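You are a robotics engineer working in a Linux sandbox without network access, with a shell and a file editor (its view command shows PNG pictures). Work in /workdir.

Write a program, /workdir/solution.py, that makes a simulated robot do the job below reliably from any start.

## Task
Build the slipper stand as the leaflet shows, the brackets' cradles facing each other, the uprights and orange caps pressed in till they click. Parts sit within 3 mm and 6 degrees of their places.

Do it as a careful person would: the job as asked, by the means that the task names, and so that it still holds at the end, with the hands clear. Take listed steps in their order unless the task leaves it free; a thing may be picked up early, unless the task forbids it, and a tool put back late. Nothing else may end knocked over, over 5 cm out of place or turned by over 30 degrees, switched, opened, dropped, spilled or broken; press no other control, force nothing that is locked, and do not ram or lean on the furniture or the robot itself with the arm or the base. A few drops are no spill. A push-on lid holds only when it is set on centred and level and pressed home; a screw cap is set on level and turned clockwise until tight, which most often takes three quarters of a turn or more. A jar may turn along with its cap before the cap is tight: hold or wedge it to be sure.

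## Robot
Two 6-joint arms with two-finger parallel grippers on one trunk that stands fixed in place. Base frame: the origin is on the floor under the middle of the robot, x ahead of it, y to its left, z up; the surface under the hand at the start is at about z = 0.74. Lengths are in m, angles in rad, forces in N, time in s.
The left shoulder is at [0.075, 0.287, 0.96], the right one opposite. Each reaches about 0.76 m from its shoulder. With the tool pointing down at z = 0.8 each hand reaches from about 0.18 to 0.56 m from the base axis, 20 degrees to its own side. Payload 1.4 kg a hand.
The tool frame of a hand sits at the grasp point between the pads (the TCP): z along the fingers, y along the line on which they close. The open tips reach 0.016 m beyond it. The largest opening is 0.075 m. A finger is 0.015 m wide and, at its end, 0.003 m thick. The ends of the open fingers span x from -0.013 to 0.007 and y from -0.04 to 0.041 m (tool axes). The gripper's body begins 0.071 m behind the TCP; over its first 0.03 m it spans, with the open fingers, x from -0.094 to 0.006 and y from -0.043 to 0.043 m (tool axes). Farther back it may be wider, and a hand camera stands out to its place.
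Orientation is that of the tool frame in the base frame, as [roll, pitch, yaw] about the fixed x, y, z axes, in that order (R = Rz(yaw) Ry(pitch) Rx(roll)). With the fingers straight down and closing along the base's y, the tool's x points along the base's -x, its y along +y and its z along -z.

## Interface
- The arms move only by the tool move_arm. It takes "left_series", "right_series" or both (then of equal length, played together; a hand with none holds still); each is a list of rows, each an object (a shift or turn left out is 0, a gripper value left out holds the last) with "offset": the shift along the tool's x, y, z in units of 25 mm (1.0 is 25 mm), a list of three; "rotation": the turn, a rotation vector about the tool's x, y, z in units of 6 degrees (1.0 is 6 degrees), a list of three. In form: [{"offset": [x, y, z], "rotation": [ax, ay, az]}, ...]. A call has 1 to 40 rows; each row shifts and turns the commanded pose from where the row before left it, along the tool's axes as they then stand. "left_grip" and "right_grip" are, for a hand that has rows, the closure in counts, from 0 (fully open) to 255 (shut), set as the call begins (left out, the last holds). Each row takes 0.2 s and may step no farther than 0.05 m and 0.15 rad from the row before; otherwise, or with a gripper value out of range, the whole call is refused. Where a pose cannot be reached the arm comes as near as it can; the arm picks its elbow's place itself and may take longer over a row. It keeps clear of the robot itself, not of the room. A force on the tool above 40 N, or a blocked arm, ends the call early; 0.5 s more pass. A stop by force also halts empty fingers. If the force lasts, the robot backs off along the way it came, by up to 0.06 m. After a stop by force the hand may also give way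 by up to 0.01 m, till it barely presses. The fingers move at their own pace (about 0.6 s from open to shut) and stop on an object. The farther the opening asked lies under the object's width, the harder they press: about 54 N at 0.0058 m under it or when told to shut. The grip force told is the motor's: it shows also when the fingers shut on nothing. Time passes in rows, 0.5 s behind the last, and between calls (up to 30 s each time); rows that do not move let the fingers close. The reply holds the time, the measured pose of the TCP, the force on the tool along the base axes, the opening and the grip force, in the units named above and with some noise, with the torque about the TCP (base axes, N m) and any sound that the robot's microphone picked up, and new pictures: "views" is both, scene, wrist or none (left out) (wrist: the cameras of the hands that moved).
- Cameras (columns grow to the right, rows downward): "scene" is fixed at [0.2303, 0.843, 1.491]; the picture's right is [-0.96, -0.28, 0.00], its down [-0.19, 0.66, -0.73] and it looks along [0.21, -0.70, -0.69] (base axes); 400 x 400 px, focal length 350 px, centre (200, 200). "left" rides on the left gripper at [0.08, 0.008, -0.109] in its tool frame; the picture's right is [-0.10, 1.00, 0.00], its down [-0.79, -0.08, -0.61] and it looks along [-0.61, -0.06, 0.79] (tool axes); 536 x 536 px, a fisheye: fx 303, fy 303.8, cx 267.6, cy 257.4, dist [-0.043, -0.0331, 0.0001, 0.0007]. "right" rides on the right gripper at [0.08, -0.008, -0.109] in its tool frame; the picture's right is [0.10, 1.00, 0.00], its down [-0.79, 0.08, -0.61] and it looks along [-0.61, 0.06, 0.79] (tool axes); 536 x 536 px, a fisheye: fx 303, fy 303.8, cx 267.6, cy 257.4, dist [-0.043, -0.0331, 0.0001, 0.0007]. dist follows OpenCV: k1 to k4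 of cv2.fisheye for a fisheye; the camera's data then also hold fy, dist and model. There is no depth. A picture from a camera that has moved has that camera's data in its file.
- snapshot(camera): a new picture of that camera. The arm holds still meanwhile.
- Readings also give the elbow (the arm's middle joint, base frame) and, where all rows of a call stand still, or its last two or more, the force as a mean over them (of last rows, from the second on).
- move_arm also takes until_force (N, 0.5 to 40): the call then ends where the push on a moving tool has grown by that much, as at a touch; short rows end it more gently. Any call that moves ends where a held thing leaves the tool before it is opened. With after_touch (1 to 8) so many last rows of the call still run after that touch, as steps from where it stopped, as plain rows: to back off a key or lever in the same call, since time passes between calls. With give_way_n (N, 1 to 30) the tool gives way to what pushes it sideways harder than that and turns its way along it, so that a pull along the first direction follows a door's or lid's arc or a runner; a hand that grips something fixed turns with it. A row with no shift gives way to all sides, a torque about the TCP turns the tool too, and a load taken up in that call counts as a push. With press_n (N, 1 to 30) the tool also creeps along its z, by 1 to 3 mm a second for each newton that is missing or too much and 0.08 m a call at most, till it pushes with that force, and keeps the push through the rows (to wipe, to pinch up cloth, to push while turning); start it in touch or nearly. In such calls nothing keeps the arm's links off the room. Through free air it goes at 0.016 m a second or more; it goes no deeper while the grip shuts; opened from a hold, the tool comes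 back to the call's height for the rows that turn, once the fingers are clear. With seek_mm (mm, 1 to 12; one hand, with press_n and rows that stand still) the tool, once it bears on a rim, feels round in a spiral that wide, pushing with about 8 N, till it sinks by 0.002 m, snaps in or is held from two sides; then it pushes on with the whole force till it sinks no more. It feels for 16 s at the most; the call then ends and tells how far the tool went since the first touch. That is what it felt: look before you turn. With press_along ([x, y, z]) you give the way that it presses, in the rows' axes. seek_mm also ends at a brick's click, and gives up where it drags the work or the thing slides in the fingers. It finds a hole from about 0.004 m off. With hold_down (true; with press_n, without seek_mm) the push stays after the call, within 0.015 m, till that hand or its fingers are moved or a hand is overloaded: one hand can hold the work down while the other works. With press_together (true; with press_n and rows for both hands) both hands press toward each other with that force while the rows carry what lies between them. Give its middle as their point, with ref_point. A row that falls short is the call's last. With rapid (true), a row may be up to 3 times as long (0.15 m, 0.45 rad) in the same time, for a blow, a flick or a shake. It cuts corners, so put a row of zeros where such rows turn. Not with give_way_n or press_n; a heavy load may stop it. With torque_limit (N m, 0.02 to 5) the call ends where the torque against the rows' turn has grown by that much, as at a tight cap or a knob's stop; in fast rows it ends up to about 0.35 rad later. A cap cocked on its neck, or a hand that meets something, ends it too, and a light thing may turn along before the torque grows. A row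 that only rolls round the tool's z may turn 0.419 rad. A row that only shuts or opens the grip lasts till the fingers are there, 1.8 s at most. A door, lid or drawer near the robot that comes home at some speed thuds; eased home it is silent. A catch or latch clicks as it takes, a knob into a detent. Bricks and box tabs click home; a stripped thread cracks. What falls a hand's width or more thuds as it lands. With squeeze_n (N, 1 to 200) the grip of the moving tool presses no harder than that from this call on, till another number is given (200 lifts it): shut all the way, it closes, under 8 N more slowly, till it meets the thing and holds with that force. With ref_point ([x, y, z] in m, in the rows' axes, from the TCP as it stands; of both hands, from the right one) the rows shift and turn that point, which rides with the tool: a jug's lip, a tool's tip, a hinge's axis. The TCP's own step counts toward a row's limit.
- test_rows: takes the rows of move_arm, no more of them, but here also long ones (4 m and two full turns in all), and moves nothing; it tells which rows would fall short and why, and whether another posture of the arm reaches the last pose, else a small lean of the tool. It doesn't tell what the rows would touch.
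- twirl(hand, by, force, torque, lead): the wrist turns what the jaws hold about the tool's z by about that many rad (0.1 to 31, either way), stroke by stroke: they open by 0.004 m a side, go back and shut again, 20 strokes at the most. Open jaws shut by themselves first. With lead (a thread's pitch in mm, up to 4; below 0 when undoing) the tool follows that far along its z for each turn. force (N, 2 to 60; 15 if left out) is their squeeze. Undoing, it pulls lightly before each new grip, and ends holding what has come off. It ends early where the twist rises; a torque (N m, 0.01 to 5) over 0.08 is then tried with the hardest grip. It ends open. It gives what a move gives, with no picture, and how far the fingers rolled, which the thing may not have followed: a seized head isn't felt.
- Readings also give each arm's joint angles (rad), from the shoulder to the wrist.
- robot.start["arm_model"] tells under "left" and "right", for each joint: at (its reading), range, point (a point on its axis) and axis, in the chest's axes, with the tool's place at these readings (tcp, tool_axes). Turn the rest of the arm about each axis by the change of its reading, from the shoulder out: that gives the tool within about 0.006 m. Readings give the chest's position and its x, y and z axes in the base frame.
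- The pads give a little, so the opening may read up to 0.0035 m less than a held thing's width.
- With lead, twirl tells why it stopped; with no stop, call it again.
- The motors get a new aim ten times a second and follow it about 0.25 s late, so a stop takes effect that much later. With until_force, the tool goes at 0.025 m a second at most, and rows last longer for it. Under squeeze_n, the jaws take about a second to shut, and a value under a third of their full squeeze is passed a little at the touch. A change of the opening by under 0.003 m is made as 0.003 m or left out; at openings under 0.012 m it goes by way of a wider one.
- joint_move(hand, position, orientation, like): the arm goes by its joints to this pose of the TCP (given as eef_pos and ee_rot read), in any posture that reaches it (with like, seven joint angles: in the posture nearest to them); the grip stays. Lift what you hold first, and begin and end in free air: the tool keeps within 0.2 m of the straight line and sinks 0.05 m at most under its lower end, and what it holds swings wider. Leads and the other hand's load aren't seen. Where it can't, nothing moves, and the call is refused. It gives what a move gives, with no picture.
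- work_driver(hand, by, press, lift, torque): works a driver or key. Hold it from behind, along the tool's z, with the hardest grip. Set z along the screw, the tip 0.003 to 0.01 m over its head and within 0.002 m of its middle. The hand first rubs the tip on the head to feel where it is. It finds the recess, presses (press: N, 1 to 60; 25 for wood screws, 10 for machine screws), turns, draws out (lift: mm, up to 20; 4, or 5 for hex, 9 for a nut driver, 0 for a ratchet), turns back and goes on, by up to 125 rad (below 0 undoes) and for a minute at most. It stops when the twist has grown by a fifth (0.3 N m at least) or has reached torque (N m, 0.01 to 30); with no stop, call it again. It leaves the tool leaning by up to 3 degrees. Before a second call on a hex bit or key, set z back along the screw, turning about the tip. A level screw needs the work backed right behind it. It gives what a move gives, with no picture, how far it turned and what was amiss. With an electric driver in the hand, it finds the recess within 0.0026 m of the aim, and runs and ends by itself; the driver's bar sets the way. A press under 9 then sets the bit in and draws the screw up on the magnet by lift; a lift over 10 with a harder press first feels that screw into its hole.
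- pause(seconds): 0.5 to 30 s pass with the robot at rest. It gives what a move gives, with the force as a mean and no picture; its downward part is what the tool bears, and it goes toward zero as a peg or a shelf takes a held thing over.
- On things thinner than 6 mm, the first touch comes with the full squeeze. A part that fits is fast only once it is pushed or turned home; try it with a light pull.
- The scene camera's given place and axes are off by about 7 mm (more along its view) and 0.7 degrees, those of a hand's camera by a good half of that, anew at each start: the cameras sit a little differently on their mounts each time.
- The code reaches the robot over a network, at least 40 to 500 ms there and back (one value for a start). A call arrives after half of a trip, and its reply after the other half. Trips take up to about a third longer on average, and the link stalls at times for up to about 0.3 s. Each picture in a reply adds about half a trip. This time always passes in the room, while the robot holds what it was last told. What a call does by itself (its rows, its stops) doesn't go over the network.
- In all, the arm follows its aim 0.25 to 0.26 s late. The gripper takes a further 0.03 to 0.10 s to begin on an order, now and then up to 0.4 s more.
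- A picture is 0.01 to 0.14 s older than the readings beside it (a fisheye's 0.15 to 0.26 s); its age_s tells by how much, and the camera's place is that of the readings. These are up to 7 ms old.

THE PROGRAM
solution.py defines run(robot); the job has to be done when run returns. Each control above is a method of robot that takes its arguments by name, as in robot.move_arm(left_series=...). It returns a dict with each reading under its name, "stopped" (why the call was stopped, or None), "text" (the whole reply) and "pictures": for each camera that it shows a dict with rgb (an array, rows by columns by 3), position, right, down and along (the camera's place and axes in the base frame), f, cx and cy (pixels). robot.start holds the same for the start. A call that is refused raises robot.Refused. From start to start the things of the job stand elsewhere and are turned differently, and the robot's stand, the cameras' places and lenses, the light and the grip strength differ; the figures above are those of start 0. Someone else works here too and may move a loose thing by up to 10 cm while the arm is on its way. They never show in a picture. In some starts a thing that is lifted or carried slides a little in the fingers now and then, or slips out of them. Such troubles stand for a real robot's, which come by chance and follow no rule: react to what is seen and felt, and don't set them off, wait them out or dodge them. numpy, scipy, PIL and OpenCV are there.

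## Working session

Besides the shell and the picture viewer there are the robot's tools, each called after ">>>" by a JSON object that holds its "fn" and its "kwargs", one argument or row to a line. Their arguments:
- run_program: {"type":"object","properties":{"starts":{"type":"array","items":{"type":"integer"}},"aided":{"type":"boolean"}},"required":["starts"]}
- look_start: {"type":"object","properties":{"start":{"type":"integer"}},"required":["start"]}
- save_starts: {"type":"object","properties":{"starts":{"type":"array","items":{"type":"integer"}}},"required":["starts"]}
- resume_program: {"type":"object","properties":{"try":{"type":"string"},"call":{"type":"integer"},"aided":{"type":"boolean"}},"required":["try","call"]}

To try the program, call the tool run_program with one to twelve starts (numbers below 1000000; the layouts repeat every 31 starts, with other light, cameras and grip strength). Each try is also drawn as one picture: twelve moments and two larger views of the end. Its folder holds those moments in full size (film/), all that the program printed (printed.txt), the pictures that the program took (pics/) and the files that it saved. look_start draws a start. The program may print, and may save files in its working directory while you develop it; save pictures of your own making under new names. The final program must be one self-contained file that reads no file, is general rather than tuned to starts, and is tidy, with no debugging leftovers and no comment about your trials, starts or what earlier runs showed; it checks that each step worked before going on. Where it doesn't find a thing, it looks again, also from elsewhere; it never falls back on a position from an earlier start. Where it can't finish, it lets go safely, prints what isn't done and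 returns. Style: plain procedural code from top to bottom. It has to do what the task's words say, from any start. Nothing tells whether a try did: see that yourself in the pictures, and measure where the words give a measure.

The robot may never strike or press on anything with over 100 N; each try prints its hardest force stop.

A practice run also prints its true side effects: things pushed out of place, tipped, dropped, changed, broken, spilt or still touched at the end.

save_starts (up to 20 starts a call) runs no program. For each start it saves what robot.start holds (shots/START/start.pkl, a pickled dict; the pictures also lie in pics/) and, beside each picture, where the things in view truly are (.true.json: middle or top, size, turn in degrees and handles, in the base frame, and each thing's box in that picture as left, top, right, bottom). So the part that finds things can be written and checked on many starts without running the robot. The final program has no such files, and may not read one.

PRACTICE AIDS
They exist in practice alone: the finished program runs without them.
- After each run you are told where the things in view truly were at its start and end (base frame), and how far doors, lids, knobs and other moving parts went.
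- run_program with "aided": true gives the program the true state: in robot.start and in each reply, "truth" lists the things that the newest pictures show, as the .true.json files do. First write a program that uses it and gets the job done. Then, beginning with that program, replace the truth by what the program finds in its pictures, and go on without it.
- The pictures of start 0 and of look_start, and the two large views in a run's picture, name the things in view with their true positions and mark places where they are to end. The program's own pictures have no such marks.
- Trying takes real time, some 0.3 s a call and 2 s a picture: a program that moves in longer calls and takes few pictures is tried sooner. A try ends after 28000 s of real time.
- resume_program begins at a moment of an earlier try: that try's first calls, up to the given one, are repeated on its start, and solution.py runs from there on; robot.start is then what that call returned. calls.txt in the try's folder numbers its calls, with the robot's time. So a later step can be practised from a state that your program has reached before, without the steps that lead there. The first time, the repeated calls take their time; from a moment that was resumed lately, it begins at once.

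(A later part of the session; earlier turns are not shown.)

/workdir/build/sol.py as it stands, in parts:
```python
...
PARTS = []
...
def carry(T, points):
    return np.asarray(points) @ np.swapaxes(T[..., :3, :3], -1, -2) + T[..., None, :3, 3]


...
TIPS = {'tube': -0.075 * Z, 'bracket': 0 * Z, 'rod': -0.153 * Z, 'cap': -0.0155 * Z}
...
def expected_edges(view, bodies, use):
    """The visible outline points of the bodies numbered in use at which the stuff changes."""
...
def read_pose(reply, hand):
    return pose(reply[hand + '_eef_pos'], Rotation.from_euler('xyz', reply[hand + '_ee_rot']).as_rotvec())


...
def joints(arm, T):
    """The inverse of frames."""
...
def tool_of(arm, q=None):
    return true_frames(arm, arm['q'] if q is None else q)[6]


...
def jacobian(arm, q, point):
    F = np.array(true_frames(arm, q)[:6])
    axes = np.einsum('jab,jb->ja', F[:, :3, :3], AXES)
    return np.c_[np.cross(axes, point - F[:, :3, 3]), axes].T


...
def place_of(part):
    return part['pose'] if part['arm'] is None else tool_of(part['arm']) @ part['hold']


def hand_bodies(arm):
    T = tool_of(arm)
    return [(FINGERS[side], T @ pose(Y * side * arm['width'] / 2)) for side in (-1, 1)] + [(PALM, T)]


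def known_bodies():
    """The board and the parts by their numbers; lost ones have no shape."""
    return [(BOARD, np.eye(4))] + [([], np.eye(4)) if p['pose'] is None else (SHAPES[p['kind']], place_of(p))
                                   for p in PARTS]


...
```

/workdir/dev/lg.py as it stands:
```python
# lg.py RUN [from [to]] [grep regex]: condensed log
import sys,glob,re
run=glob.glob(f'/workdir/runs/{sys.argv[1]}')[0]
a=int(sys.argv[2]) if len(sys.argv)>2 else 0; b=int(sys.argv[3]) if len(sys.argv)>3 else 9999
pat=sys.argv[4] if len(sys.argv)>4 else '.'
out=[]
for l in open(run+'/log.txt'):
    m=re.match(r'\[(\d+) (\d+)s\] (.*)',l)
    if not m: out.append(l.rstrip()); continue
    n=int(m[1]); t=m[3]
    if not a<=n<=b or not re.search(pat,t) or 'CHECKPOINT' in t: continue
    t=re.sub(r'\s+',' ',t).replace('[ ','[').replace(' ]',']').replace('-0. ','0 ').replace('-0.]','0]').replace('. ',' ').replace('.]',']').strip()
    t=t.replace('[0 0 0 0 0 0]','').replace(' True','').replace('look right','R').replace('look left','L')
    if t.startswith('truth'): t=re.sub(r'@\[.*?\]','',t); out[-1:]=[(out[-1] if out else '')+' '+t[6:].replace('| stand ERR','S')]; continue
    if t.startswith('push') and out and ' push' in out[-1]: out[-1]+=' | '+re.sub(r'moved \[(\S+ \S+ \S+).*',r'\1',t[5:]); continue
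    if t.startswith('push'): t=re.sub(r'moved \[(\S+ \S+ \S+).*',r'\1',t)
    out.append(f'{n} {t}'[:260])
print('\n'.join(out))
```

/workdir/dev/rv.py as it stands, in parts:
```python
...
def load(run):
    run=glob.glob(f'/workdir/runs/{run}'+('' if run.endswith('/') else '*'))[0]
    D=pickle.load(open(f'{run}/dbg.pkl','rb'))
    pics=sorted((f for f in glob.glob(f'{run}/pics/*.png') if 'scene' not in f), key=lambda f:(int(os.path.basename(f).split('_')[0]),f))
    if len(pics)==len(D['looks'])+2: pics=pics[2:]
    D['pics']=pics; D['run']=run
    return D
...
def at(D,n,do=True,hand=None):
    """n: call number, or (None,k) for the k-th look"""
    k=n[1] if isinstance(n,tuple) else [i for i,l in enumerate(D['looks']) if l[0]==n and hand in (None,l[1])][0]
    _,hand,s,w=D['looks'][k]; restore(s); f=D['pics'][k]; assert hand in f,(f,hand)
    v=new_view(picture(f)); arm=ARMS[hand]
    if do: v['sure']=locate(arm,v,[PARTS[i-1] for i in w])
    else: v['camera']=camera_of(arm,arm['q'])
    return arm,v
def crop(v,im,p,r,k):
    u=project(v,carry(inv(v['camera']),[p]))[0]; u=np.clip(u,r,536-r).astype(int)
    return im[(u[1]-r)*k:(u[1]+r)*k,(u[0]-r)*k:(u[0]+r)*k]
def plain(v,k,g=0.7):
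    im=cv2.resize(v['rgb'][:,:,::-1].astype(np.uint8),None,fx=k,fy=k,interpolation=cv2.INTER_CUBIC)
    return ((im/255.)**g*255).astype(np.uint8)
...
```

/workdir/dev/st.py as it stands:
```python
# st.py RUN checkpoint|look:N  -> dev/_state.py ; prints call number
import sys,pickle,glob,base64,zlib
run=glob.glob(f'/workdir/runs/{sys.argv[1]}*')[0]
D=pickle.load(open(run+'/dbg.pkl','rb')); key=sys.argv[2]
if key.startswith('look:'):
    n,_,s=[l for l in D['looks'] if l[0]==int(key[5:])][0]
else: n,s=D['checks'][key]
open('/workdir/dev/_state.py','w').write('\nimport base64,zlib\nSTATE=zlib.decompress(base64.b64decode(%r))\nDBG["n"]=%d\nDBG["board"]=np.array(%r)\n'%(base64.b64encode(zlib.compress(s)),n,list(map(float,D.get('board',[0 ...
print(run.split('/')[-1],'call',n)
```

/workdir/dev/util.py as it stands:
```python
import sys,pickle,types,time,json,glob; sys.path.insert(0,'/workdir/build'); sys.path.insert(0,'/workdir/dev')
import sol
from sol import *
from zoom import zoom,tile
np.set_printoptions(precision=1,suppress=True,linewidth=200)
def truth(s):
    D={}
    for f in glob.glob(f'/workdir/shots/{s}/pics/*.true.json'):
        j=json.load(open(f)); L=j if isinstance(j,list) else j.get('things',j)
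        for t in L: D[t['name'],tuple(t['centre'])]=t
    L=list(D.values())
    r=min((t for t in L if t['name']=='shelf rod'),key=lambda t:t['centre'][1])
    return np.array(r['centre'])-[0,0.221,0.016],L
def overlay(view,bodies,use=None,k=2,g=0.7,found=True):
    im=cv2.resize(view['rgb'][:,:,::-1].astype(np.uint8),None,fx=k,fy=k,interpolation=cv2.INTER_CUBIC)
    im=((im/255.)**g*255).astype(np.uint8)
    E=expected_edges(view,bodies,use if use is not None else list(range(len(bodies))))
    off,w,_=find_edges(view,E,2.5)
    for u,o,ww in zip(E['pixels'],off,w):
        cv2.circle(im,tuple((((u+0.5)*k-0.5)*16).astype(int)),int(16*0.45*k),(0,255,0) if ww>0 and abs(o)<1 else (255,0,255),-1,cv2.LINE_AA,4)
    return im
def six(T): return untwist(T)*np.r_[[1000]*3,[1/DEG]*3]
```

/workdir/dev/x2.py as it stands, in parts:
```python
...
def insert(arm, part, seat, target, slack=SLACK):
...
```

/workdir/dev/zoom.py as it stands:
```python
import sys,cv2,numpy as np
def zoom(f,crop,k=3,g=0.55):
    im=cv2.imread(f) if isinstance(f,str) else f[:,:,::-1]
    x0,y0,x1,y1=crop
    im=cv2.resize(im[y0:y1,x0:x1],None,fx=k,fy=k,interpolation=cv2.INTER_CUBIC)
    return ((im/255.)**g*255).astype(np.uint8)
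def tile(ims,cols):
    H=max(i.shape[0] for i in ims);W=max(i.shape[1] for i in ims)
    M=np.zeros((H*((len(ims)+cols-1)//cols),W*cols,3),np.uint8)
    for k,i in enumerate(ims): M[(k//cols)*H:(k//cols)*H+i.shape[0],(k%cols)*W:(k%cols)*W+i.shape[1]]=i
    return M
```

```bash
cd /workdir && for s in 14 27; do echo == $s; python dev/lg.py 010_start$s 16 400 'PLAN|push|PUT|PRESS|PICK |TEXT|False 0|LOST|INSPECT|MOVED|SEARCH' | cut -c1-200; done
```

```text
== 14
18 PLAN tube2 right cost 24.1 grasp [-1 0 33 14 159 -2] to [-64 -150 98 0 0 20] cpu 1
29 PICK w 0.0119
52 PUT
53 push 0 0.3 -0.8 1.2
56 MOVED tube2
56 PLAN tube2 left cost 12.5 grasp [-1 2 17 72 124 -26] to [126 151 98 0 0 50] final cpu 1
71 PICK w 0.012
93 PUT
94 push 6 -0.7 0.9 -1.5 | 9 -0.6 0.4 -1.2 | 12 -0.4 0.3 -1.2 | 15 -0.7 -1.3 -0.9
98 TEXT move_arm heard: snap
98 push 18 -2.2 0.3 -4 | 0 5.8 -0.5 8.9
99 PRESS
100 push 0 0.3 0.4 0.5
103 MOVED tube2 done
103 PLAN tube3 right cost 12.5 grasp [-2 0 17 12 140 -4] to [-65 151 98 0 0 60] final cpu 1
114 PICK w 0.012
147 PUT
148 push 6 -1.3 -0.5 -1.4 | 9 -0.6 0.2 -1.1
150 TEXT move_arm heard: snap
150 push 12 -0.9 0.3 -1.6 | 0 3.2 1 4.2
151 PRESS
152 push 0 0.5 -0.1 0.5
155 MOVED tube3 done
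155 PLAN tube4 right cost 12.6 grasp [-2 0 17 12 140 -4] to [123 -150 98 0 0 20] final cpu 0
170 PICK w 0.012
285 PUT False
286 push 0 1.7 2.6 7.1
287 TEXT move_arm heard: thud
289 MOVED tube4
289 PLAN tube4 right cost 14.0 grasp [-2 0 2 0 130 0] to [125 -151 98 0 0 19] final cpu 0
291 LOST tube4
291 PICK False w 0.028
291 MOVED tube4
291 PLAN tube5 right cost 12.7 grasp [-2 0 17 12 140 -4] to [125 -152 98 0 0 19] final cpu 0
299 PICK w 0.012
321 PUT
322 push 6 -1.8 0.3 -1.5 | 9 -0.4 0.5 -1.3
324 TEXT move_arm heard: snap
324 push 12 0 -0.1 -1.5 | 0 3.9 -0.9 5.2
325 PRESS
326 push 0 0.5 -0.7 0.5
329 MOVED tube5 done
360 SEARCH
360 PLAN tube4 left cost inf grasp [0 0 -63 0 0 0] to [170 223 9 -65 79 69] cpu 1
364 INSPECT tube4 [([177, 223, 1, 1, 10, -1, -10, 1, 1], (42.4)), ([179, 231, -2, -1, -10, 1, 10, -1, 1], (23.5))] ERR[38.8 83.3 -100.5]@[138 140 101] y-45.0 t0
364 PLAN tube4 left cost inf grasp [0 0 -63 0 0 0] to [177 223 1 -66 78 70] cpu 1
364 PLAN tube4 left cost inf grasp [0 0 -63 0 0 0] to [177 223 1 -66 78 70] cpu 1
364 PLAN tube4 left cost inf grasp [0 0 -63 0 0 0] to [177 223 1 -66 78 70] cpu 1
364 PLAN tube4 left cost inf grasp [0 0 -63 0 0 0] to [177 223 1 -66 78 70] cpu 1
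364 PLAN tube4 left cost inf grasp [0 0 -63 0 0 0] to [177 223 1 -66 78 70] cpu 1
364 PLAN tube4 left cost inf grasp [0 0 -63 0 0 0] to [177 223 1 -66 78 70] cpu 1
364 PLAN tube4 left cost inf grasp [0 0 -63 0 0 0] to [177 223 1 -66 78 70] cpu 1
364 PLAN tube4 left cost inf grasp [0 0 -63 0 0 0] to [177 223 1 -66 78 70] cpu 1
  File "solution.py", line 1532, in run
    if DBG['t'] > 700 or not fill(kind, goal): raise Exception('stop')
                                               ^^^^^^^^^^^^^^^^^^^^^^^
Exception: stop

== 27
18 PLAN tube2 left cost 12.5 grasp [-1 1 17 60 129 -22] to [125 150 98 0 0 60] final cpu 1
29 PICK w 0.0121
54 PUT
55 push 6 -1.3 -0.9 -0.8 | 9 -0.4 0.2 -0.7
57 TEXT move_arm heard: snap
57 push 12 -0.5 1 -1.3 | 0 2.9 0.4 2.5
58 PRESS
59 push 0 0.2 -0.4 0.3
62 MOVED tube2 done
62 PLAN tube4 right cost 14.5 grasp [-2 1 2 23 128 -11] to [-65 150 98 0 0 90] final cpu 1
80 PICK w 0.0121
104 PUT
105 push 6 1.7 -2.1 -2.1 | 9 0.6 -1.1 -1.2 | 12 0.3 1.3 -1.4 | 15 -0.7 1.5 -2 | 18 -2.6 -0.8 -4.2 | 21 1.7 4.6 -1.9
111 TEXT move_arm heard: snap
111 push 24 -1.4 0.1 -7.7 | 0 6.8 8.9 20.1
112 PRESS
113 push 0 0.7 0 0.9
116 MOVED tube4 done
116 PLAN tube3 right cost 11.9 grasp [0 1 -12 100 -119 27] to [120 -149 98 0 0 69] final cpu 0
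124 PICK w 0.0121
150 PUT
151 push 6 -0.5 0 -1.3 | 9 -1.1 0.4 -0.9
153 TEXT move_arm heard: snap
153 push 12 -1 -0.3 -1.7 | 0 2.3 -0.6 4.9
154 PRESS
155 push 0 0.7 -0.9 1.2
158 MOVED tube3 done
158 PLAN tube5 right cost 11.4 grasp [0 1 -12 116 -116 21] to [-77 -142 98 0 0 -132] final cpu 0
175 PICK w 0.0119
194 PUT
195 push 6 1.1 -1.2 -0.6 | 9 0.4 -0.7 -0.9
197 TEXT move_arm heard: snap
197 push 12 0.4 -0.7 -1.4 | 0 -2 1.6 3.5
198 PRESS
199 push 0 0.2 0.2 0.1
202 MOVED tube5 done
202 PLAN bracket10 right cost 13.6 grasp [27 -2 19 -177 0 31] to [18 -146 151 0 0 178] final cpu 0
206 INSPECT bracket10 [([35, -274, 41, 0, 0, -10, 0, -10, 0], (161.2)), ([35, -275, 1, 0, 0, 10, 0, -10, 0], (132.0)), ([35, -270, 40, 0, -1, -10, 0, 10, -1], (113.7))] ERR[0 -0.3 0.6]@[35 -274 20] y9
206 PLAN bracket11 left cost 26.2 grasp [-25 -2 19 0 180 0] to [-122 20 0 0 0 -93] cpu 3
210 INSPECT bracket11 [([35, -215, 0, 0, 0, 10, 0, 10, 0], (157.7)), ([35, -220, 0, 0, 1, 10, 0, -10, 1], (101.6)), ([45, -201, 21, 0, -10, -1, 0, -1, 10], (4.1))] ERR[0.1 0.3 -0.2]@[35 -216 20] y-90.
210 PLAN bracket11 left cost 26.3 grasp [-25 -2 19 0 180 0] to [-122 20 0 0 0 -93] cpu 3
228 PICK w 0.0213
242 PUT
243 push 0 0.3 0 0.6
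246 MOVED bracket11
246 PLAN bracket11 right cost 13.5 grasp [27 -2 19 -177 0 31] to [19 -144 151 0 0 178] final cpu 0
259 PICK w 0.0213
281 PUT
282 push 0 0.8 -0.3 0.7
285 MOVED bracket11 done
285 PLAN bracket10 left cost inf grasp [-46 -2 16 0 -120 0] to [35 -274 41 179 0 0] cpu 3
285 PLAN bracket10 left cost inf grasp [-46 -2 16 0 -120 0] to [35 -274 41 179 0 0] cpu 3
285 PLAN bracket10 left cost inf grasp [-46 -2 16 0 -120 0] to [35 -274 41 179 0 0] cpu 3
285 PLAN bracket10 left cost inf grasp [-46 -2 16 0 -120 0] to [35 -274 41 179 0 0] cpu 3
285 PLAN bracket10 left cost inf grasp [-46 -2 16 0 -120 0] to [35 -274 41 179 0 0] cpu 3
285 PLAN bracket10 left cost inf grasp [-46 -2 16 0 -120 0] to [35 -274 41 179 0 0] cpu 3
285 PLAN bracket10 left cost inf grasp [-46 -2 16 0 -120 0] to [35 -274 41 179 0 0] cpu 3
285 PLAN bracket10 left cost inf grasp [-46 -2 16 0 -120 0] to [35 -274 41 179 0 0] cpu 3
285 PLAN bracket10 left cost inf grasp [-46 -2 16 0 -120 0] to [35 -274 41 179 0 0] cpu 3
285 PLAN bracket10 left cost inf grasp [-46 -2 16 0 -120 0] to [35 -274 41 179 0 0] cpu 3
  File "solution.py", line 1532, in run
    if DBG['t'] > 700 or not fill(kind, goal): raise Exception('stop')
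                                               ^^^^^^^^^^^^^^^^^^^^^^^
Exception: stop
```

```bash
cd /workdir && grep -E '^\[(5[4-9]|6[0-4]) ' runs/010_start8/log.txt | cut -c1-140; python - <<'E'
import pickle,numpy as np
np.set_printoptions(precision=3,suppress=True,linewidth=200)
D=pickle.load(open('/workdir/runs/010_start8/dbg.pkl','rb'))
for n,name,rep,st in D['calls']:
    if 53<=n<=64: print(n,np.array(rep['left_joint angles']),rep['left_ft_force'],rep['left_ft_torque'],'aim before',st['left'][0])
E
python dev/lg.py 010_start14 160 215 | cut -c1-220
```

```text
[54 120s]   push 6 moved [-0.5  0.8 -1.5  0.2  0.2  0.1] F [-1.1  1.1 10.9] w 0.0118
[55 121s]   push 9 moved [-0.2  0.9 -1.   0.1 -0.   0.2] F [-1.3  1.4 15.3] w 0.0118
[56 122s]   push 12 moved [ 0.7  0.  -1.   0.1 -0.2 -0. ] F [-2.6  0.4 19.5] w 0.0118
[57 124s]   push 15 moved [ 1.1  0.2 -1.5  0.1 -0.4  0.1] F [-3.5  0.8 20.9] w 0.0118
[58 125s]   push 18 moved [-1.8 -0.  -4.  -0.   0.1 -0. ] F [-2.9  0.6 23.4] w 0.012
[59 126s]   push 21 moved [ 2.7  0.3 -4.  -0.1 -0.6  0.2] F [-2.5 -0.3 24.4] w 0.0118
[60 127s]   push 24 moved [10.2 -0.8 -1.7 -0.2 -2.2  0.1] F [-2.1  0.4 24.4] w 0.012
[61 128s]   push 27 moved [15.6 -2.2 -2.2 -0.5 -3.   0.3] F [ 1.4  0.9 25.8] w 0.012
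[62 129s] TEXT move_arm heard: snap
[62 129s]   push 30 moved [16.   0.3 -5.7 -1.4 -3.   2.5] F [ 3.9  1.6 26. ] w 0.0122
[63 130s]   push 0 moved [13.8 -3.1 16.8 -1.1 -2.8  0.3] F [-1.9  1.1  3.7] w 0.012
[63 130s] PRESS True
[64 132s]   push 0 moved [ 0.5 -0.1  1.2 -0.2 -0.1  0.1] F [-0.9  1.4  0.9] w 0.012
160 R 0.81 jump [0.6 1.6 0.8] stand [-0.1 -0.1 -0.1] | tube4 113/119 [-0.2 -0.3 0.1 0 -0.1 0] tube4 ERR[-0.4 -0.4 0.1] y-90.0 t0 S[0.9 0.3 0]@[2
162 settle [4.6 -1.4 1.5 -0.1 -0.9 0] -> [1.6 -1 1 0 -0.2 0.1] n 1
168 settle [3.7 -1.4 -4.7 0 -0.2 0.1] -> [1.2 1 1.5 0 0.1 0.5] n 6
170 PICK w 0.012
171 R 0.86 jump [-1.1 0.1 -2.7] stand [-0.2 0.6 0.1] | tube4 61/102 [-0.2 0 -0.1 0 -0.4 0] tube4 ERR[-0.7 0.4 0] y-90.0 t1 S[0.8 0.8 0]@[2
172 travel right 4s miss [-0.3 1.5 -0.7] q [17 52 52 36 5 5] w 0.012
173 R 0.94 jump [0.3 -0.6 0.1] stand [0 0.6 0.1] | tube4 67/102 [-0.5 0 -0.1 0 -0.8 0] tube4 ERR[1.1 1 0] y-70.0 t1 S[0.8 1.5 0]@[2
179 settle [-2.2 2.6 -13.5 -0.3 0.9 0.5] -> [0.7 0.1 2.2 0.3 0 0.6] n 6
180 R 0.92 jump [-0.4 0.2 -1.4] stand [0.1 -0.3 0] | tube4 60/98 [0.1 0 -0.2 0 0 0] tube4 ERR[0.1 1.2 0.2] y-70.0 t2 S[0.8 1.2 0]@[2
184 settle [1.3 0 -1.7 0.4 -0.2 0.4] -> [-0.1 0.5 -0.4 -0.1 -0.4 0.9] n 4
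189 lower (0.2 0.1 -24.7) (0.2 -0.2 -23.5) (-0.4 -0.5 -20.6) (-3.1 -0.4 -20.9) (-2.7 -0.5 -20.6) end [-2.7 -0.5 -20.6 -0.1 -0.4 1.2] F [0.2 0.1 4.7]
190 R 0.93 jump [0.4 0.5 1.1] stand [0.1 -0.4 0] | tube4 52/96 [0.2 0 -0.1 0 0.3 0] tube4 ERR[0.6 0.9 -0.7] y-71.0 t2 S[1 0.7 0]@[2
192 R 0.94 jump [-0.3 0.2 -1] stand [0 -0.3 0.1] | tube4 63/102 [-0.1 0 -0.1 0 -0.3 0] tube4 ERR[0.2 -0.1 -0.7] y-71.0 t2 S[0.9 0.4 0]@[2
196 settle [-2.5 -2.4 1.2 -0.3 -0.3 0.9] -> [0.1 -0.6 -1.4 -0.2 -0.9 1.1] n 4
197 R 0.93 jump [0.2 0.2 0.4] stand [0 -0.1 0] | tube4 66/104 [0 0 -0.1 0 0 0] tube4 ERR[0.7 -0.4 -0.3] y-71.0 t2 S[0.9 0.3 0]@[2
203 settle [-0.5 -1.1 -7.2 -0.2 -0.7 1.1] -> [1.8 1.1 2.5 0.4 -1.6 1.3] n 6 False
206 lower (2.4 0.6 -22.8) (-3.3 -1.3 -22.2) (-3.4 -1.4 -22.0) end [-3.4 -1.4 -22 0.3 -0.7 1.4] F [1.6 0.9 6.9]
207 R 0.96 jump [0.3 -0.9 0.1] stand [-0.1 1.1 0] | tube4 55/97 [0.4 0 -0.1 0 0.4 0] tube4 ERR[-0.1 1.5 -0.2] y-71.0 t2 S[0.8 1.3 0]@[2
209 R 0.93 jump [-0.1 -0.2 -0.4] stand [0 0.3 0] | tube4 69/107 [-0.2 0 -0.1 0 -0.4 0] tube4 ERR[0.6 0.9 -0.1] y-71.0 t2 S[0.8 1.7 0]@[2
210 settle [-4.4 0.6 3.6 0.2 -0.7 1.6] -> [0.1 0 1 0.3 -1.4 1.5] n 1
211 R 0.92 jump [-0.2 -0.1 -1.1] stand [0 0.1 0] | tube4 63/104 [0 0 -0.1 0 -0.1 0] tube4 ERR[-0.5 1.2 0] y-71.0 t3 S[0.9 1.7 0]@[2
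  File "solution.py", line 1532, in run
    if DBG['t'] > 700 or not fill(kind, goal): raise Exception('stop')
                                               ^^^^^^^^^^^^^^^^^^^^^^^
Exception: stop
Traceback (most recent call last):
  File "<stdin>", line 5, in <module>
KeyError: 'left_joint angles'
```

```bash
cd /workdir && cat dev/rv.py && python - <<'E'
import pickle,numpy as np,sys
sys.path.insert(0,'/workdir/build')
import sol
np.set_printoptions(precision=3,suppress=True,linewidth=200)
for s,a,b,h in ((8,53,64,'left'),(27,104,113,'right')):
    D=pickle.load(open(f'/workdir/runs/010_start{s}/dbg.pkl','rb'))
    A,P,_=pickle.loads([l for l in D['looks'] if l[0]==a][0][2]); arm=A[h]
    C={n:(rep,st) for n,name,rep,st in D['calls']}
    if s==8: print(C[54][0].keys())
    for n in range(a,b):
        rep=C[n][0]; aim=C[n+1][1][h][0]; q=sol.joints(arm,sol.read_pose(rep,h))
        J=sol.jacobian(arm,q,sol.tool_of(arm,q)[:3,3]); tau=-J.T@np.r_[rep[h+'_ft_force'],rep[h+'_ft_torque']]
        print(n,'q',q,'lag',aim-q,'tau',tau.round(2))
E
python dev/lg.py 010_start14 215 290 'lower|settle' | cut -c1-220
```

```text
# review looks of a run
import sys; sys.path.insert(0,'/workdir/dev')
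from util import *
from PIL import Image
import os
def load(run):
    run=glob.glob(f'/workdir/runs/{run}'+('' if run.endswith('/') else '*'))[0]
    D=pickle.load(open(f'{run}/dbg.pkl','rb'))
    pics=sorted((f for f in glob.glob(f'{run}/pics/*.png') if 'scene' not in f), key=lambda f:(int(os.path.basename(f).split('_')[0]),f))
    if len(pics)==len(D['looks'])+2: pics=pics[2:]
    D['pics']=pics; D['run']=run
    return D
def picture(f):
    j=json.load(open(f[:-4]+'.json')); j['rgb']=np.array(Image.open(f).convert('RGB')); return j
def restore(s):
    a,p,extra=pickle.loads(s); ARMS.clear(); ARMS.update(a); PARTS[:]=p
    for k,v in extra.items():
        g=getattr(sol,k); g.clear(); (g.update if isinstance(g,dict) else g.extend)(v)
def at(D,n,do=True,hand=None):
    """n: call number, or (None,k) for the k-th look"""
    k=n[1] if isinstance(n,tuple) else [i for i,l in enumerate(D['looks']) if l[0]==n and hand in (None,l[1])][0]
    _,hand,s,w=D['looks'][k]; restore(s); f=D['pics'][k]; assert hand in f,(f,hand)
    v=new_view(picture(f)); arm=ARMS[hand]
    if do: v['sure']=locate(arm,v,[PARTS[i-1] for i in w])
    else: v['camera']=camera_of(arm,arm['q'])
    return arm,v
def crop(v,im,p,r,k):
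    u=project(v,carry(inv(v['camera']),[p]))[0]; u=np.clip(u,r,536-r).astype(int)
    return im[(u[1]-r)*k:(u[1]+r)*k,(u[0]-r)*k:(u[0]+r)*k]
def plain(v,k,g=0.7):
    im=cv2.resize(v['rgb'][:,:,::-1].astype(np.uint8),None,fx=k,fy=k,interpolation=cv2.INTER_CUBIC)
    return ((im/255.)**g*255).astype(np.uint8)
def wire(v,im,shape,T,k,col=(0,255,0)):
    eye=carry(inv(T),[v['camera'][:3,3]])[0]
    for s in shape:
        front=s['planes'][:,:3]@eye+s['planes'][:,3]>0
        for a,b,f,g in s['edges']:
            if (front[f] or front[g]) and (front[f]!=front[g] or s['planes'][f,:3]@s['planes'][g,:3]<0.5):
                P=carry(T,np.linspace(s['corners'][a],s['corners'][b],max(2,int(norm(s['corners'][a]-s['corners'][b])/0.0015))))
                way=unit(P-v['camera'][:3,3]); d=cast([(shape,T)],v['camera'][:3,3],way)[0]
                P=P[d>norm(P-v['camera'][:3,3],axis=1)-0.0005]
                for u in project(v,carry(inv(v['camera']),P)): cv2.circle(im,tuple((((u+0.5)*k-0.5)*16).astype(int)),14,col,-1,cv2.LINE_AA,4)
    return im
dict_keys(['stopped', 'text', 'time_s', 'left_eef_pos', 'left_ee_rot', 'left_ft_force', 'left_ft_torque', 'left_grip_width', 'left_grasp_force', 'left_joint angles', 'left_elbow', 'right_eef_pos', 'right_ee_rot', 'right_ft_force', 'right_ft_torque', 'right_grip_width', 'right_grasp_force', 'right_joint angles', 'right_elbow', "left joints allow a turn about the tool's z of", 'chest position', 'chest axes', 'truth'])
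217 settle [0.6 -0.3 -4.6 0.4 -1.4 1.4] -> [0.9 0.7 2.7 0.4 -1.7 1.7] n 6
224 lower (-0.6 0.3 -22.0) (-1.1 2.2 -18.0) (-1.4 2.5 -15.2) (-1.3 2.4 -11.9) (-1.7 2.8 -7.9) (-1.6 2.8 -7.2) (-1.7 2.8 -7.0) end [-1.7 2.8 -7 0.6 -1.3 2.5] F [-0.8 0.1 6.8]
230 settle [-1.4 0 -4.7 0.6 -1.2 2.5] -> [-0.4 0.3 1.3 0.6 -1.9 2.8] n 3
237 settle [-1.4 -0.3 -3.8 0.5 -1.4 2.7] -> [-0.9 -0.3 -1.9 0.6 -1.9 2.8] n 6
245 lower (-0.2 -0.2 -26.5) (-0.2 0.3 -25.5) (-0.8 0.1 -22.4) (-0.6 0.2 -16.1) (-0.8 -0.1 -14.3) (-1.0 -0.0 -11.6) (-1.0 -0.3 -11.4) (-1.0 -0.4 -11.2) end [-1 -0.4 -11.2 0.8 -2.5 3.2] F [0.3 0.6 6.6]
254 settle [1.6 1 14.2 2 -3.3 2.3] -> [8.1 1.6 12.4 1.7 -4.6 3.9] n 6 False
261 settle [13.6 -8.2 -3.4 0.6 -2.7 3.6] -> [4.3 1 2.4 0.7 -1.9 3.5] n 6 False
265 lower (-7.6 -2.0 -26.4) (-8.4 -2.7 -24.5) (-7.9 -2.5 -24.4) (-7.6 -2.5 -24.2) end [-7.6 -2.5 -24.2 0 -0.1 2.9] F [5.5 1.8 4.3]
274 settle [-9.9 -3.9 6.6 0.1 0.3 2.7] -> [0.6 -0.4 -2.8 0.3 -1 2.7] n 6
279 settle [1.5 -1.5 -7.3 0.2 -0.6 2.7] -> [0.3 0.2 0.3 0 -0.9 2] n 4
283 lower (1.8 0.6 -24.3) (1.0 0.5 -22.1) (0.9 0.4 -21.8) (0.7 0.3 -21.6) end [0.7 0.3 -21.6 0.1 -1.3 1.8] F [-7.9 -1.7 3.9]
  File "solution.py", line 1532, in run
    if DBG['t'] > 700 or not fill(kind, goal): raise Exception('stop')
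                                               ^^^^^^^^^^^^^^^^^^^^^^^
Exception: stop
Traceback (most recent call last):
  File "<stdin>", line 11, in <module>
  File "/workdir/build/sol.py", line 385, in read_pose
    return pose(reply[hand + '_eef_pos'], Rotation.from_euler('xyz', reply[hand + '_ee_rot']).as_rotvec())
                ~~~~~^^^^^^^^^^^^^^^^^^^
KeyError: 'left_eef_pos'
```

```bash
cd /workdir && python - <<'E'
import pickle,numpy as np,sys
sys.path.insert(0,'/workdir/build')
import sol
np.set_printoptions(precision=3,suppress=True,linewidth=200)
for s,a,b,h in ((8,53,64,'left'),(27,104,113,'right')):
    D=pickle.load(open(f'/workdir/runs/010_start{s}/dbg.pkl','rb'))
    A,P,_=pickle.loads([l for l in D['looks'] if l[0]==a][0][2]); arm=A[h]
    C={n:(rep,st) for n,name,rep,st in D['calls']}
    for n in range(a+1,b):
        rep=C[n][0]; aim=C[n+1][1][h][0]; q=sol.joints(arm,sol.read_pose(rep,h))
        J=sol.jacobian(arm,q,sol.tool_of(arm,q)[:3,3]); tau=-J.T@np.r_[rep[h+'_ft_force'],rep[h+'_ft_torque']]
        print(n,'q',q,'lag',aim-q,'tau',tau.round(2))
E
python dev/lg.py 010_start14 216 284 '^look|truth' | sed 's/stand.*| tube4//' | cut -c1-200
```

```text
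54 q [-0.073  0.294  2.05   0.082  0.069  0.029] lag [-0.     0.055  0.047  0.057 -0.008 -0.002] tau [-0.45  4.17  3.05  0.84  0.13 -0.07]
55 q [-0.073  0.295  2.054  0.077  0.066  0.028] lag [-0.001  0.073  0.057  0.08  -0.012 -0.001] tau [-0.61  5.82  4.3   1.17  0.14 -0.04]
56 q [-0.073  0.296  2.059  0.067  0.065  0.029] lag [-0.     0.088  0.067  0.105 -0.018 -0.003] tau [-0.1   7.39  5.22  1.37 -0.13  0.  ]
57 q [-0.074  0.297  2.068  0.049  0.063  0.028] lag [-0.001  0.103  0.076  0.133 -0.02  -0.003] tau [-0.22  7.89  5.38  1.39 -0.02 -0.08]
58 q [-0.074  0.301  2.081  0.035  0.064  0.029] lag [-0.001  0.116  0.086  0.151 -0.026 -0.005] tau [-0.19  8.94  6.37  1.82 -0.11 -0.  ]
59 q [-0.073  0.311  2.093  0.002  0.063  0.027] lag [-0.002  0.126  0.097  0.189 -0.028 -0.003] tau [ 0.16  9.44  6.85  2.11 -0.28  0.06]
60 q [-0.073  0.321  2.111 -0.064  0.062  0.024] lag [-0.002  0.14   0.104  0.246 -0.03  -0.004] tau [-0.15  9.63  7.07  2.4  -0.22  0.07]
61 q [-0.074  0.345  2.125 -0.155  0.061  0.016] lag [-0.     0.146  0.123  0.308 -0.03  -0.   ] tau [-0.56 10.85  8.89  3.55 -0.07  0.08]
62 q [-0.07   0.382  2.145 -0.266  0.046 -0.027] lag [-0.007  0.155  0.134  0.377 -0.018  0.032] tau [-1.07 11.48  9.85  4.3  -0.11  0.44]
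63 q [-0.068  0.361  2.135 -0.286  0.053 -0.042] lag [-0.002  0.02   0.012  0.016 -0.006  0.013] tau [-0.52  1.2   0.37 -0.04 -0.01  0.25]
105 q [ 1.177  1.062  0.927  0.278 -0.068 -0.009] lag [0.002 0.069 0.039 0.069 0.    0.002] tau [ 0.26  5.27  3.17  1.05 -0.05  0.  ]
106 q [ 1.175  1.061  0.932  0.276 -0.07  -0.01 ] lag [0.002 0.094 0.055 0.095 0.005 0.   ] tau [ 0.11  7.01  4.05  1.25  0.01 -0.01]
107 q [ 1.176  1.063  0.936  0.264 -0.067 -0.009] lag [-0.     0.115  0.07   0.131  0.003 -0.001] tau [ 0.11 10.08  6.06  2.06 -0.03  0.02]
108 q [ 1.178  1.065  0.944  0.249 -0.065 -0.008] lag [-0.001  0.139  0.082  0.161  0.004 -0.001] tau [-0.75 11.34  6.67  2.23  0.23 -0.08]
109 q [ 1.182  1.067  0.954  0.243 -0.064 -0.009] lag [-0.002  0.163  0.096  0.181  0.005  0.001] tau [-0.23 13.65  7.66  2.33  0.1   0.01]
110 q [ 1.182  1.071  0.969  0.203 -0.065 -0.011] lag [0.002 0.185 0.105 0.239 0.006 0.003] tau [-0.59 14.49  8.48  2.88  0.09  0.04]
111 q [ 1.185  1.082  0.978  0.186 -0.065 -0.017] lag [-0.     0.203  0.128  0.251  0.006  0.009] tau [-0.17 16.45  9.27  2.97 -0.05  0.19]
112 q [ 1.18   1.058  0.975  0.165 -0.063 -0.013] lag [ 0.004  0.023  0.     0.014 -0.001 -0.005] tau [-0.35  3.12  2.    0.83 -0.02  0.  ]
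225 R 0.91 jump [0.3 1.2 1.1]  46/88 [0.2 0 -0.1 0 0.2 0] tube4 ERR[1 -0.1 -0.6] y-72.0 t3 S[1.3 0.6 0]@[2
227 R 0.92 jump [-0.5 0.4 -0.7]  64/105 [0.2 0 0 0 0.1 0] tube4 ERR[-0.3 0.1 0.2] y-72.0 t3 S[0.8 0.4 0]@[2
231 R 0.94 jump [-0.1 0.3 0]  66/106 [-0.3 0 0 0 -0.5 0] tube4 ERR[0 0 -0.7] y-72.0 t3 S[0.8 0.1 0]@[2
246 R 0.87 jump [0.2 -0.3 0.2]  48/91 [0.3 0 -0.1 0 0.4 0] tube4 ERR[0.1 0.4 -0.2] y-72.0 t4 S[0.7 0.5 0]@[2
248 R 0.61 jump [-1.4 2.3 -8.4]  54/98 [0.2 0 -0.1 0 0.3 0] tube4 ERR[-1.5 1.4 -7.9] y-72.0 t5 S[0.2 1.4 -8]
255 R 0.69 jump [-11.7 6.5 9.5]  58/102 [-0.1 0 0 0 -0.1 0] tube4 ERR[-12.3 8.5 3.8] y-74.0 t6 S[-6.2 7.3 0]
266 R 0.73 jump [1.8 0.9 1.3]  65/105 [-0.1 0 0 0 -0.2 0] tube4 ERR[-11.3 8.1 2.4] y-73.0 t3 S[-8.2 6.9 0]
268 R 0.70 jump [-0.1 -0.2 -0.4]  65/103 [-0.3 0 0.1 0 -0.6 0] tube4 ERR[-10.9 9 1.9] y-73.0 t4 S[-7.8 7 0]
275 R 0.75 jump [-0.7 0.4 -0.7]  67/106 [0 0 0 0 -0.1 0] tube4 ERR[-10.9 8.2 1.8] y-73.0 t5 S[-6.6 6.6 0]
284 R 0.73 jump [1.2 -0.1 2]  64/104  tube4 ERR[-10.1 8.3 1.6] y-72.0 t6 S[-6.8 6.5 0]
  File "solution.py", line 1532, in run
    if DBG['t'] > 700 or not fill(kind, goal): raise Exception('stop')
                                               ^^^^^^^^^^^^^^^^^^^^^^^
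Exception: stop
```

```bash
cd /workdir && cat dev/util.py && python - <<'E'
import sys; sys.path.insert(0,'dev')
from rv import *
D=load('010_start1')
ims=[]
for n in (19,21,23):
    arm,v=at(D,n)
    print(n,v['share'])
    im=plain(v,1)
    B=known_bodies()
    e=expected_edges(v,B+hand_bodies(arm),[0,1,2,3,4,5])
    for u in e['pixels']: cv2.circle(im,tuple(u.round().astype(int)),1,(0,255,0),-1)
    ims.append(im)
cv2.imwrite('v/a.png',np.hstack(ims))
E
```

```text
import sys,pickle,types,time,json,glob; sys.path.insert(0,'/workdir/build'); sys.path.insert(0,'/workdir/dev')
import sol
from sol import *
from zoom import zoom,tile
np.set_printoptions(precision=1,suppress=True,linewidth=200)
def truth(s):
    D={}
    for f in glob.glob(f'/workdir/shots/{s}/pics/*.true.json'):
        j=json.load(open(f)); L=j if isinstance(j,list) else j.get('things',j)
        for t in L: D[t['name'],tuple(t['centre'])]=t
    L=list(D.values())
    r=min((t for t in L if t['name']=='shelf rod'),key=lambda t:t['centre'][1])
    return np.array(r['centre'])-[0,0.221,0.016],L
def overlay(view,bodies,use=None,k=2,g=0.7,found=True):
    im=cv2.resize(view['rgb'][:,:,::-1].astype(np.uint8),None,fx=k,fy=k,interpolation=cv2.INTER_CUBIC)
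    im=((im/255.)**g*255).astype(np.uint8)
    E=expected_edges(view,bodies,use if use is not None else list(range(len(bodies))))
    off,w,_=find_edges(view,E,2.5)
    for u,o,ww in zip(E['pixels'],off,w):
        cv2.circle(im,tuple((((u+0.5)*k-0.5)*16).astype(int)),int(16*0.45*k),(0,255,0) if ww>0 and abs(o)<1 else (255,0,255),-1,cv2.LINE_AA,4)
    return im
def six(T): return untwist(T)*np.r_[[1000]*3,[1/DEG]*3]Traceback (most recent call last):
  File "<stdin>", line 6, in <module>
  File "/workdir/dev/rv.py", line 21, in at
    k=n[1] if isinstance(n,tuple) else [i for i,l in enumerate(D['looks']) if l[0]==n and hand in (None,l[1])][0]
                                       ~~~~~~~~~~~~~~~~~~~~~~~~~~~~~~~~~~~~~~~~~~~~~~~~~~~~~~~~~~~~~~~~~~~~~~~^^^
IndexError: list index out of range
```

View /workdir/v/a.png

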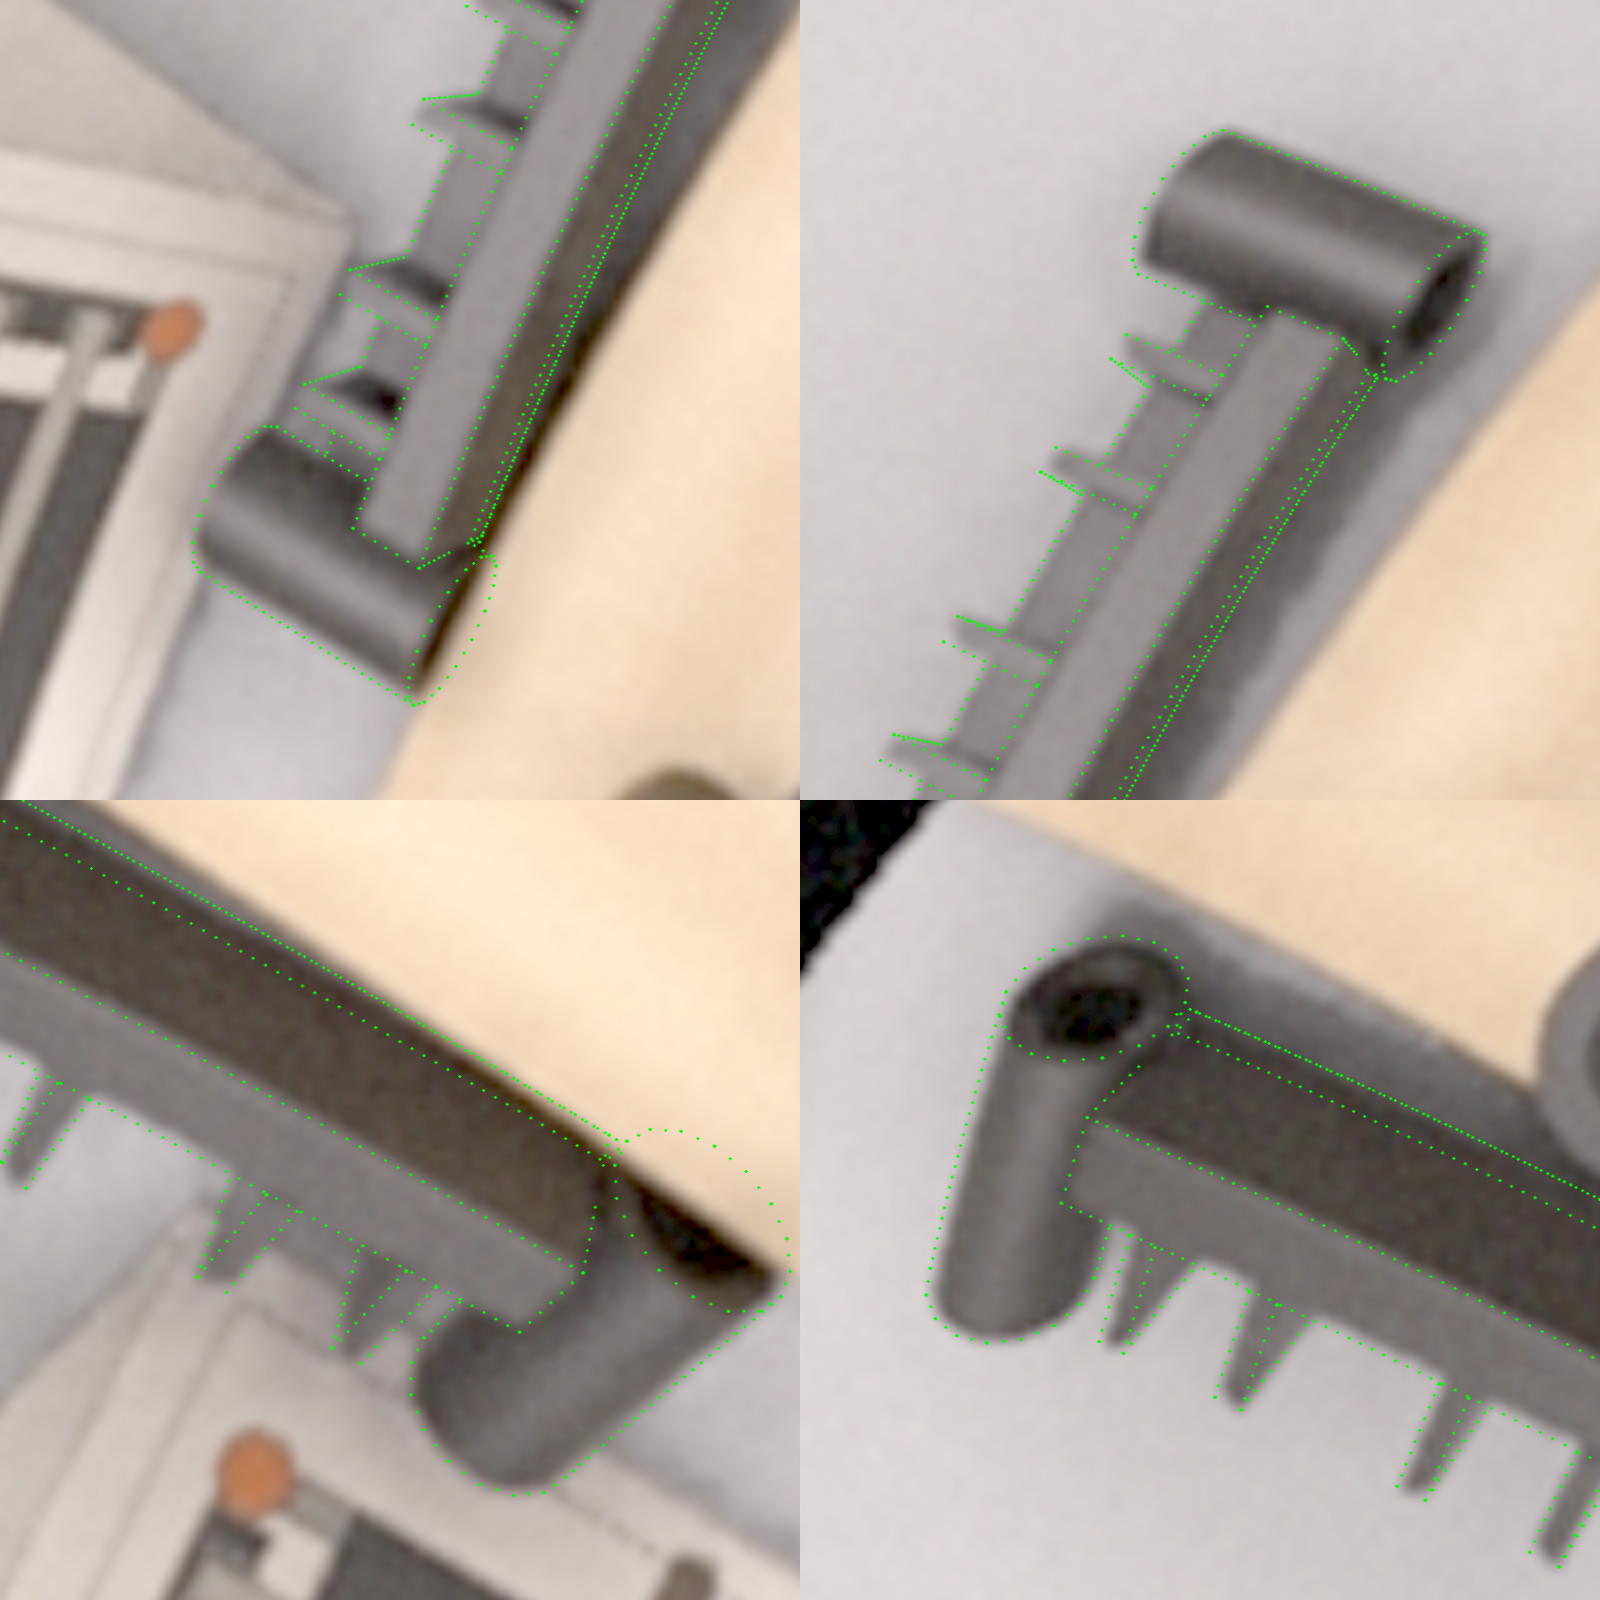

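```bash
cd /workdir && sed -i "s|run=glob.glob(f'/workdir/runs/{run}'+('' if run.endswith('/') else '\*'))\[0\]|run=f'/workdir/runs/{run}'|" dev/rv.py && sed -i "s|{sys.argv\[1\]}\*|{sys.argv[1]}|" dev/st.py && cat > dev/see.py <<'E'
# see.py RUN n n n ... [-k scale] : overlay of looks -> v/a.png
import sys; sys.path.insert(0,'/workdir/dev')
from rv import *
if os.path.exists('/workdir/v/a.png'): os.remove('/workdir/v/a.png')
D=load(sys.argv[1]); ims=[]
args=sys.argv[2:]; zoomed='z' in args; raw='raw' in args
for n in [int(a) for a in args if a.isdigit()]:
    arm,v=at(D,n); print(n,arm['hand'],'%.2f'%v['share'],[(p['kind'],p['number'],p['seen']) for p in PARTS if p['arm'] is arm])
    B=known_bodies(); k=3 if zoomed else 1
    im=plain(v,k) if raw else overlay(v,B+hand_bodies(arm),list(range(len(B))),k)
    if zoomed:
        p=arm['held']; c=carry(place_of(p),[TIPS[p['kind']]])[0] if p else tool_of(arm)[:3,3]
        im=crop(v,im,c,80,k)
    ims.append(im)
while len(ims)>3 and len(ims)%3: ims.append(0*ims[0])
cv2.imwrite('/workdir/v/a.png',np.vstack([np.hstack(ims[i:i+3]) for i in range(0,len(ims),3)]))
E
python dev/see.py 010_start1 19 21 23
```

```text
19 right 0.50 []
21 right 0.71 []
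23 right 0.36 []
```

View /workdir/v/a.png

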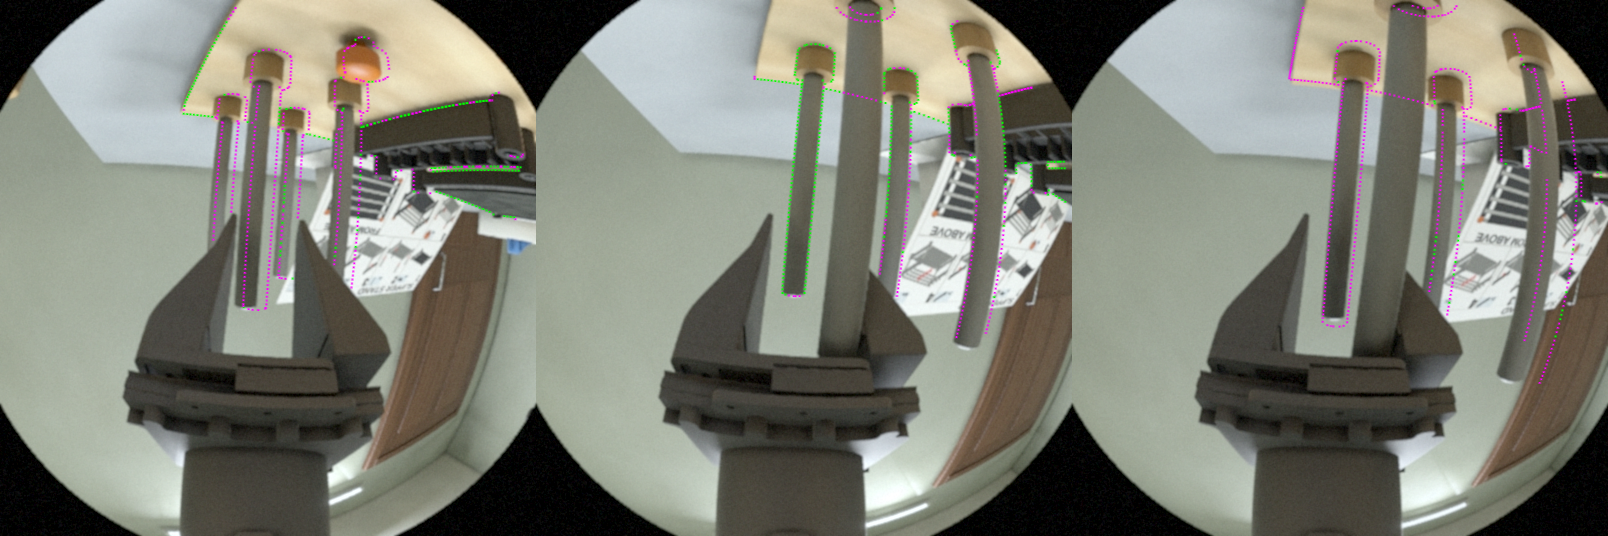

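```bash
cd /workdir && python - <<'E'
import sys; sys.path.insert(0,'dev')
from rv import *
ims=[]
for run,n in (('010_start14',180),('010_start8',88),('010_start8',241)):
    D=load(run)
    n=min((l[0] for l in D['looks']),key=lambda m:abs(m-n))
    arm,v=at(D,n); B=known_bodies()
    im=overlay(v,B+hand_bodies(arm),list(range(len(B))),2)
    ims.append(im[0:860,270:800] if n<200 else im[0:860,200:870])
cv2.imwrite('v/a.png',np.hstack(ims))
E
```

```text
(no output)
```

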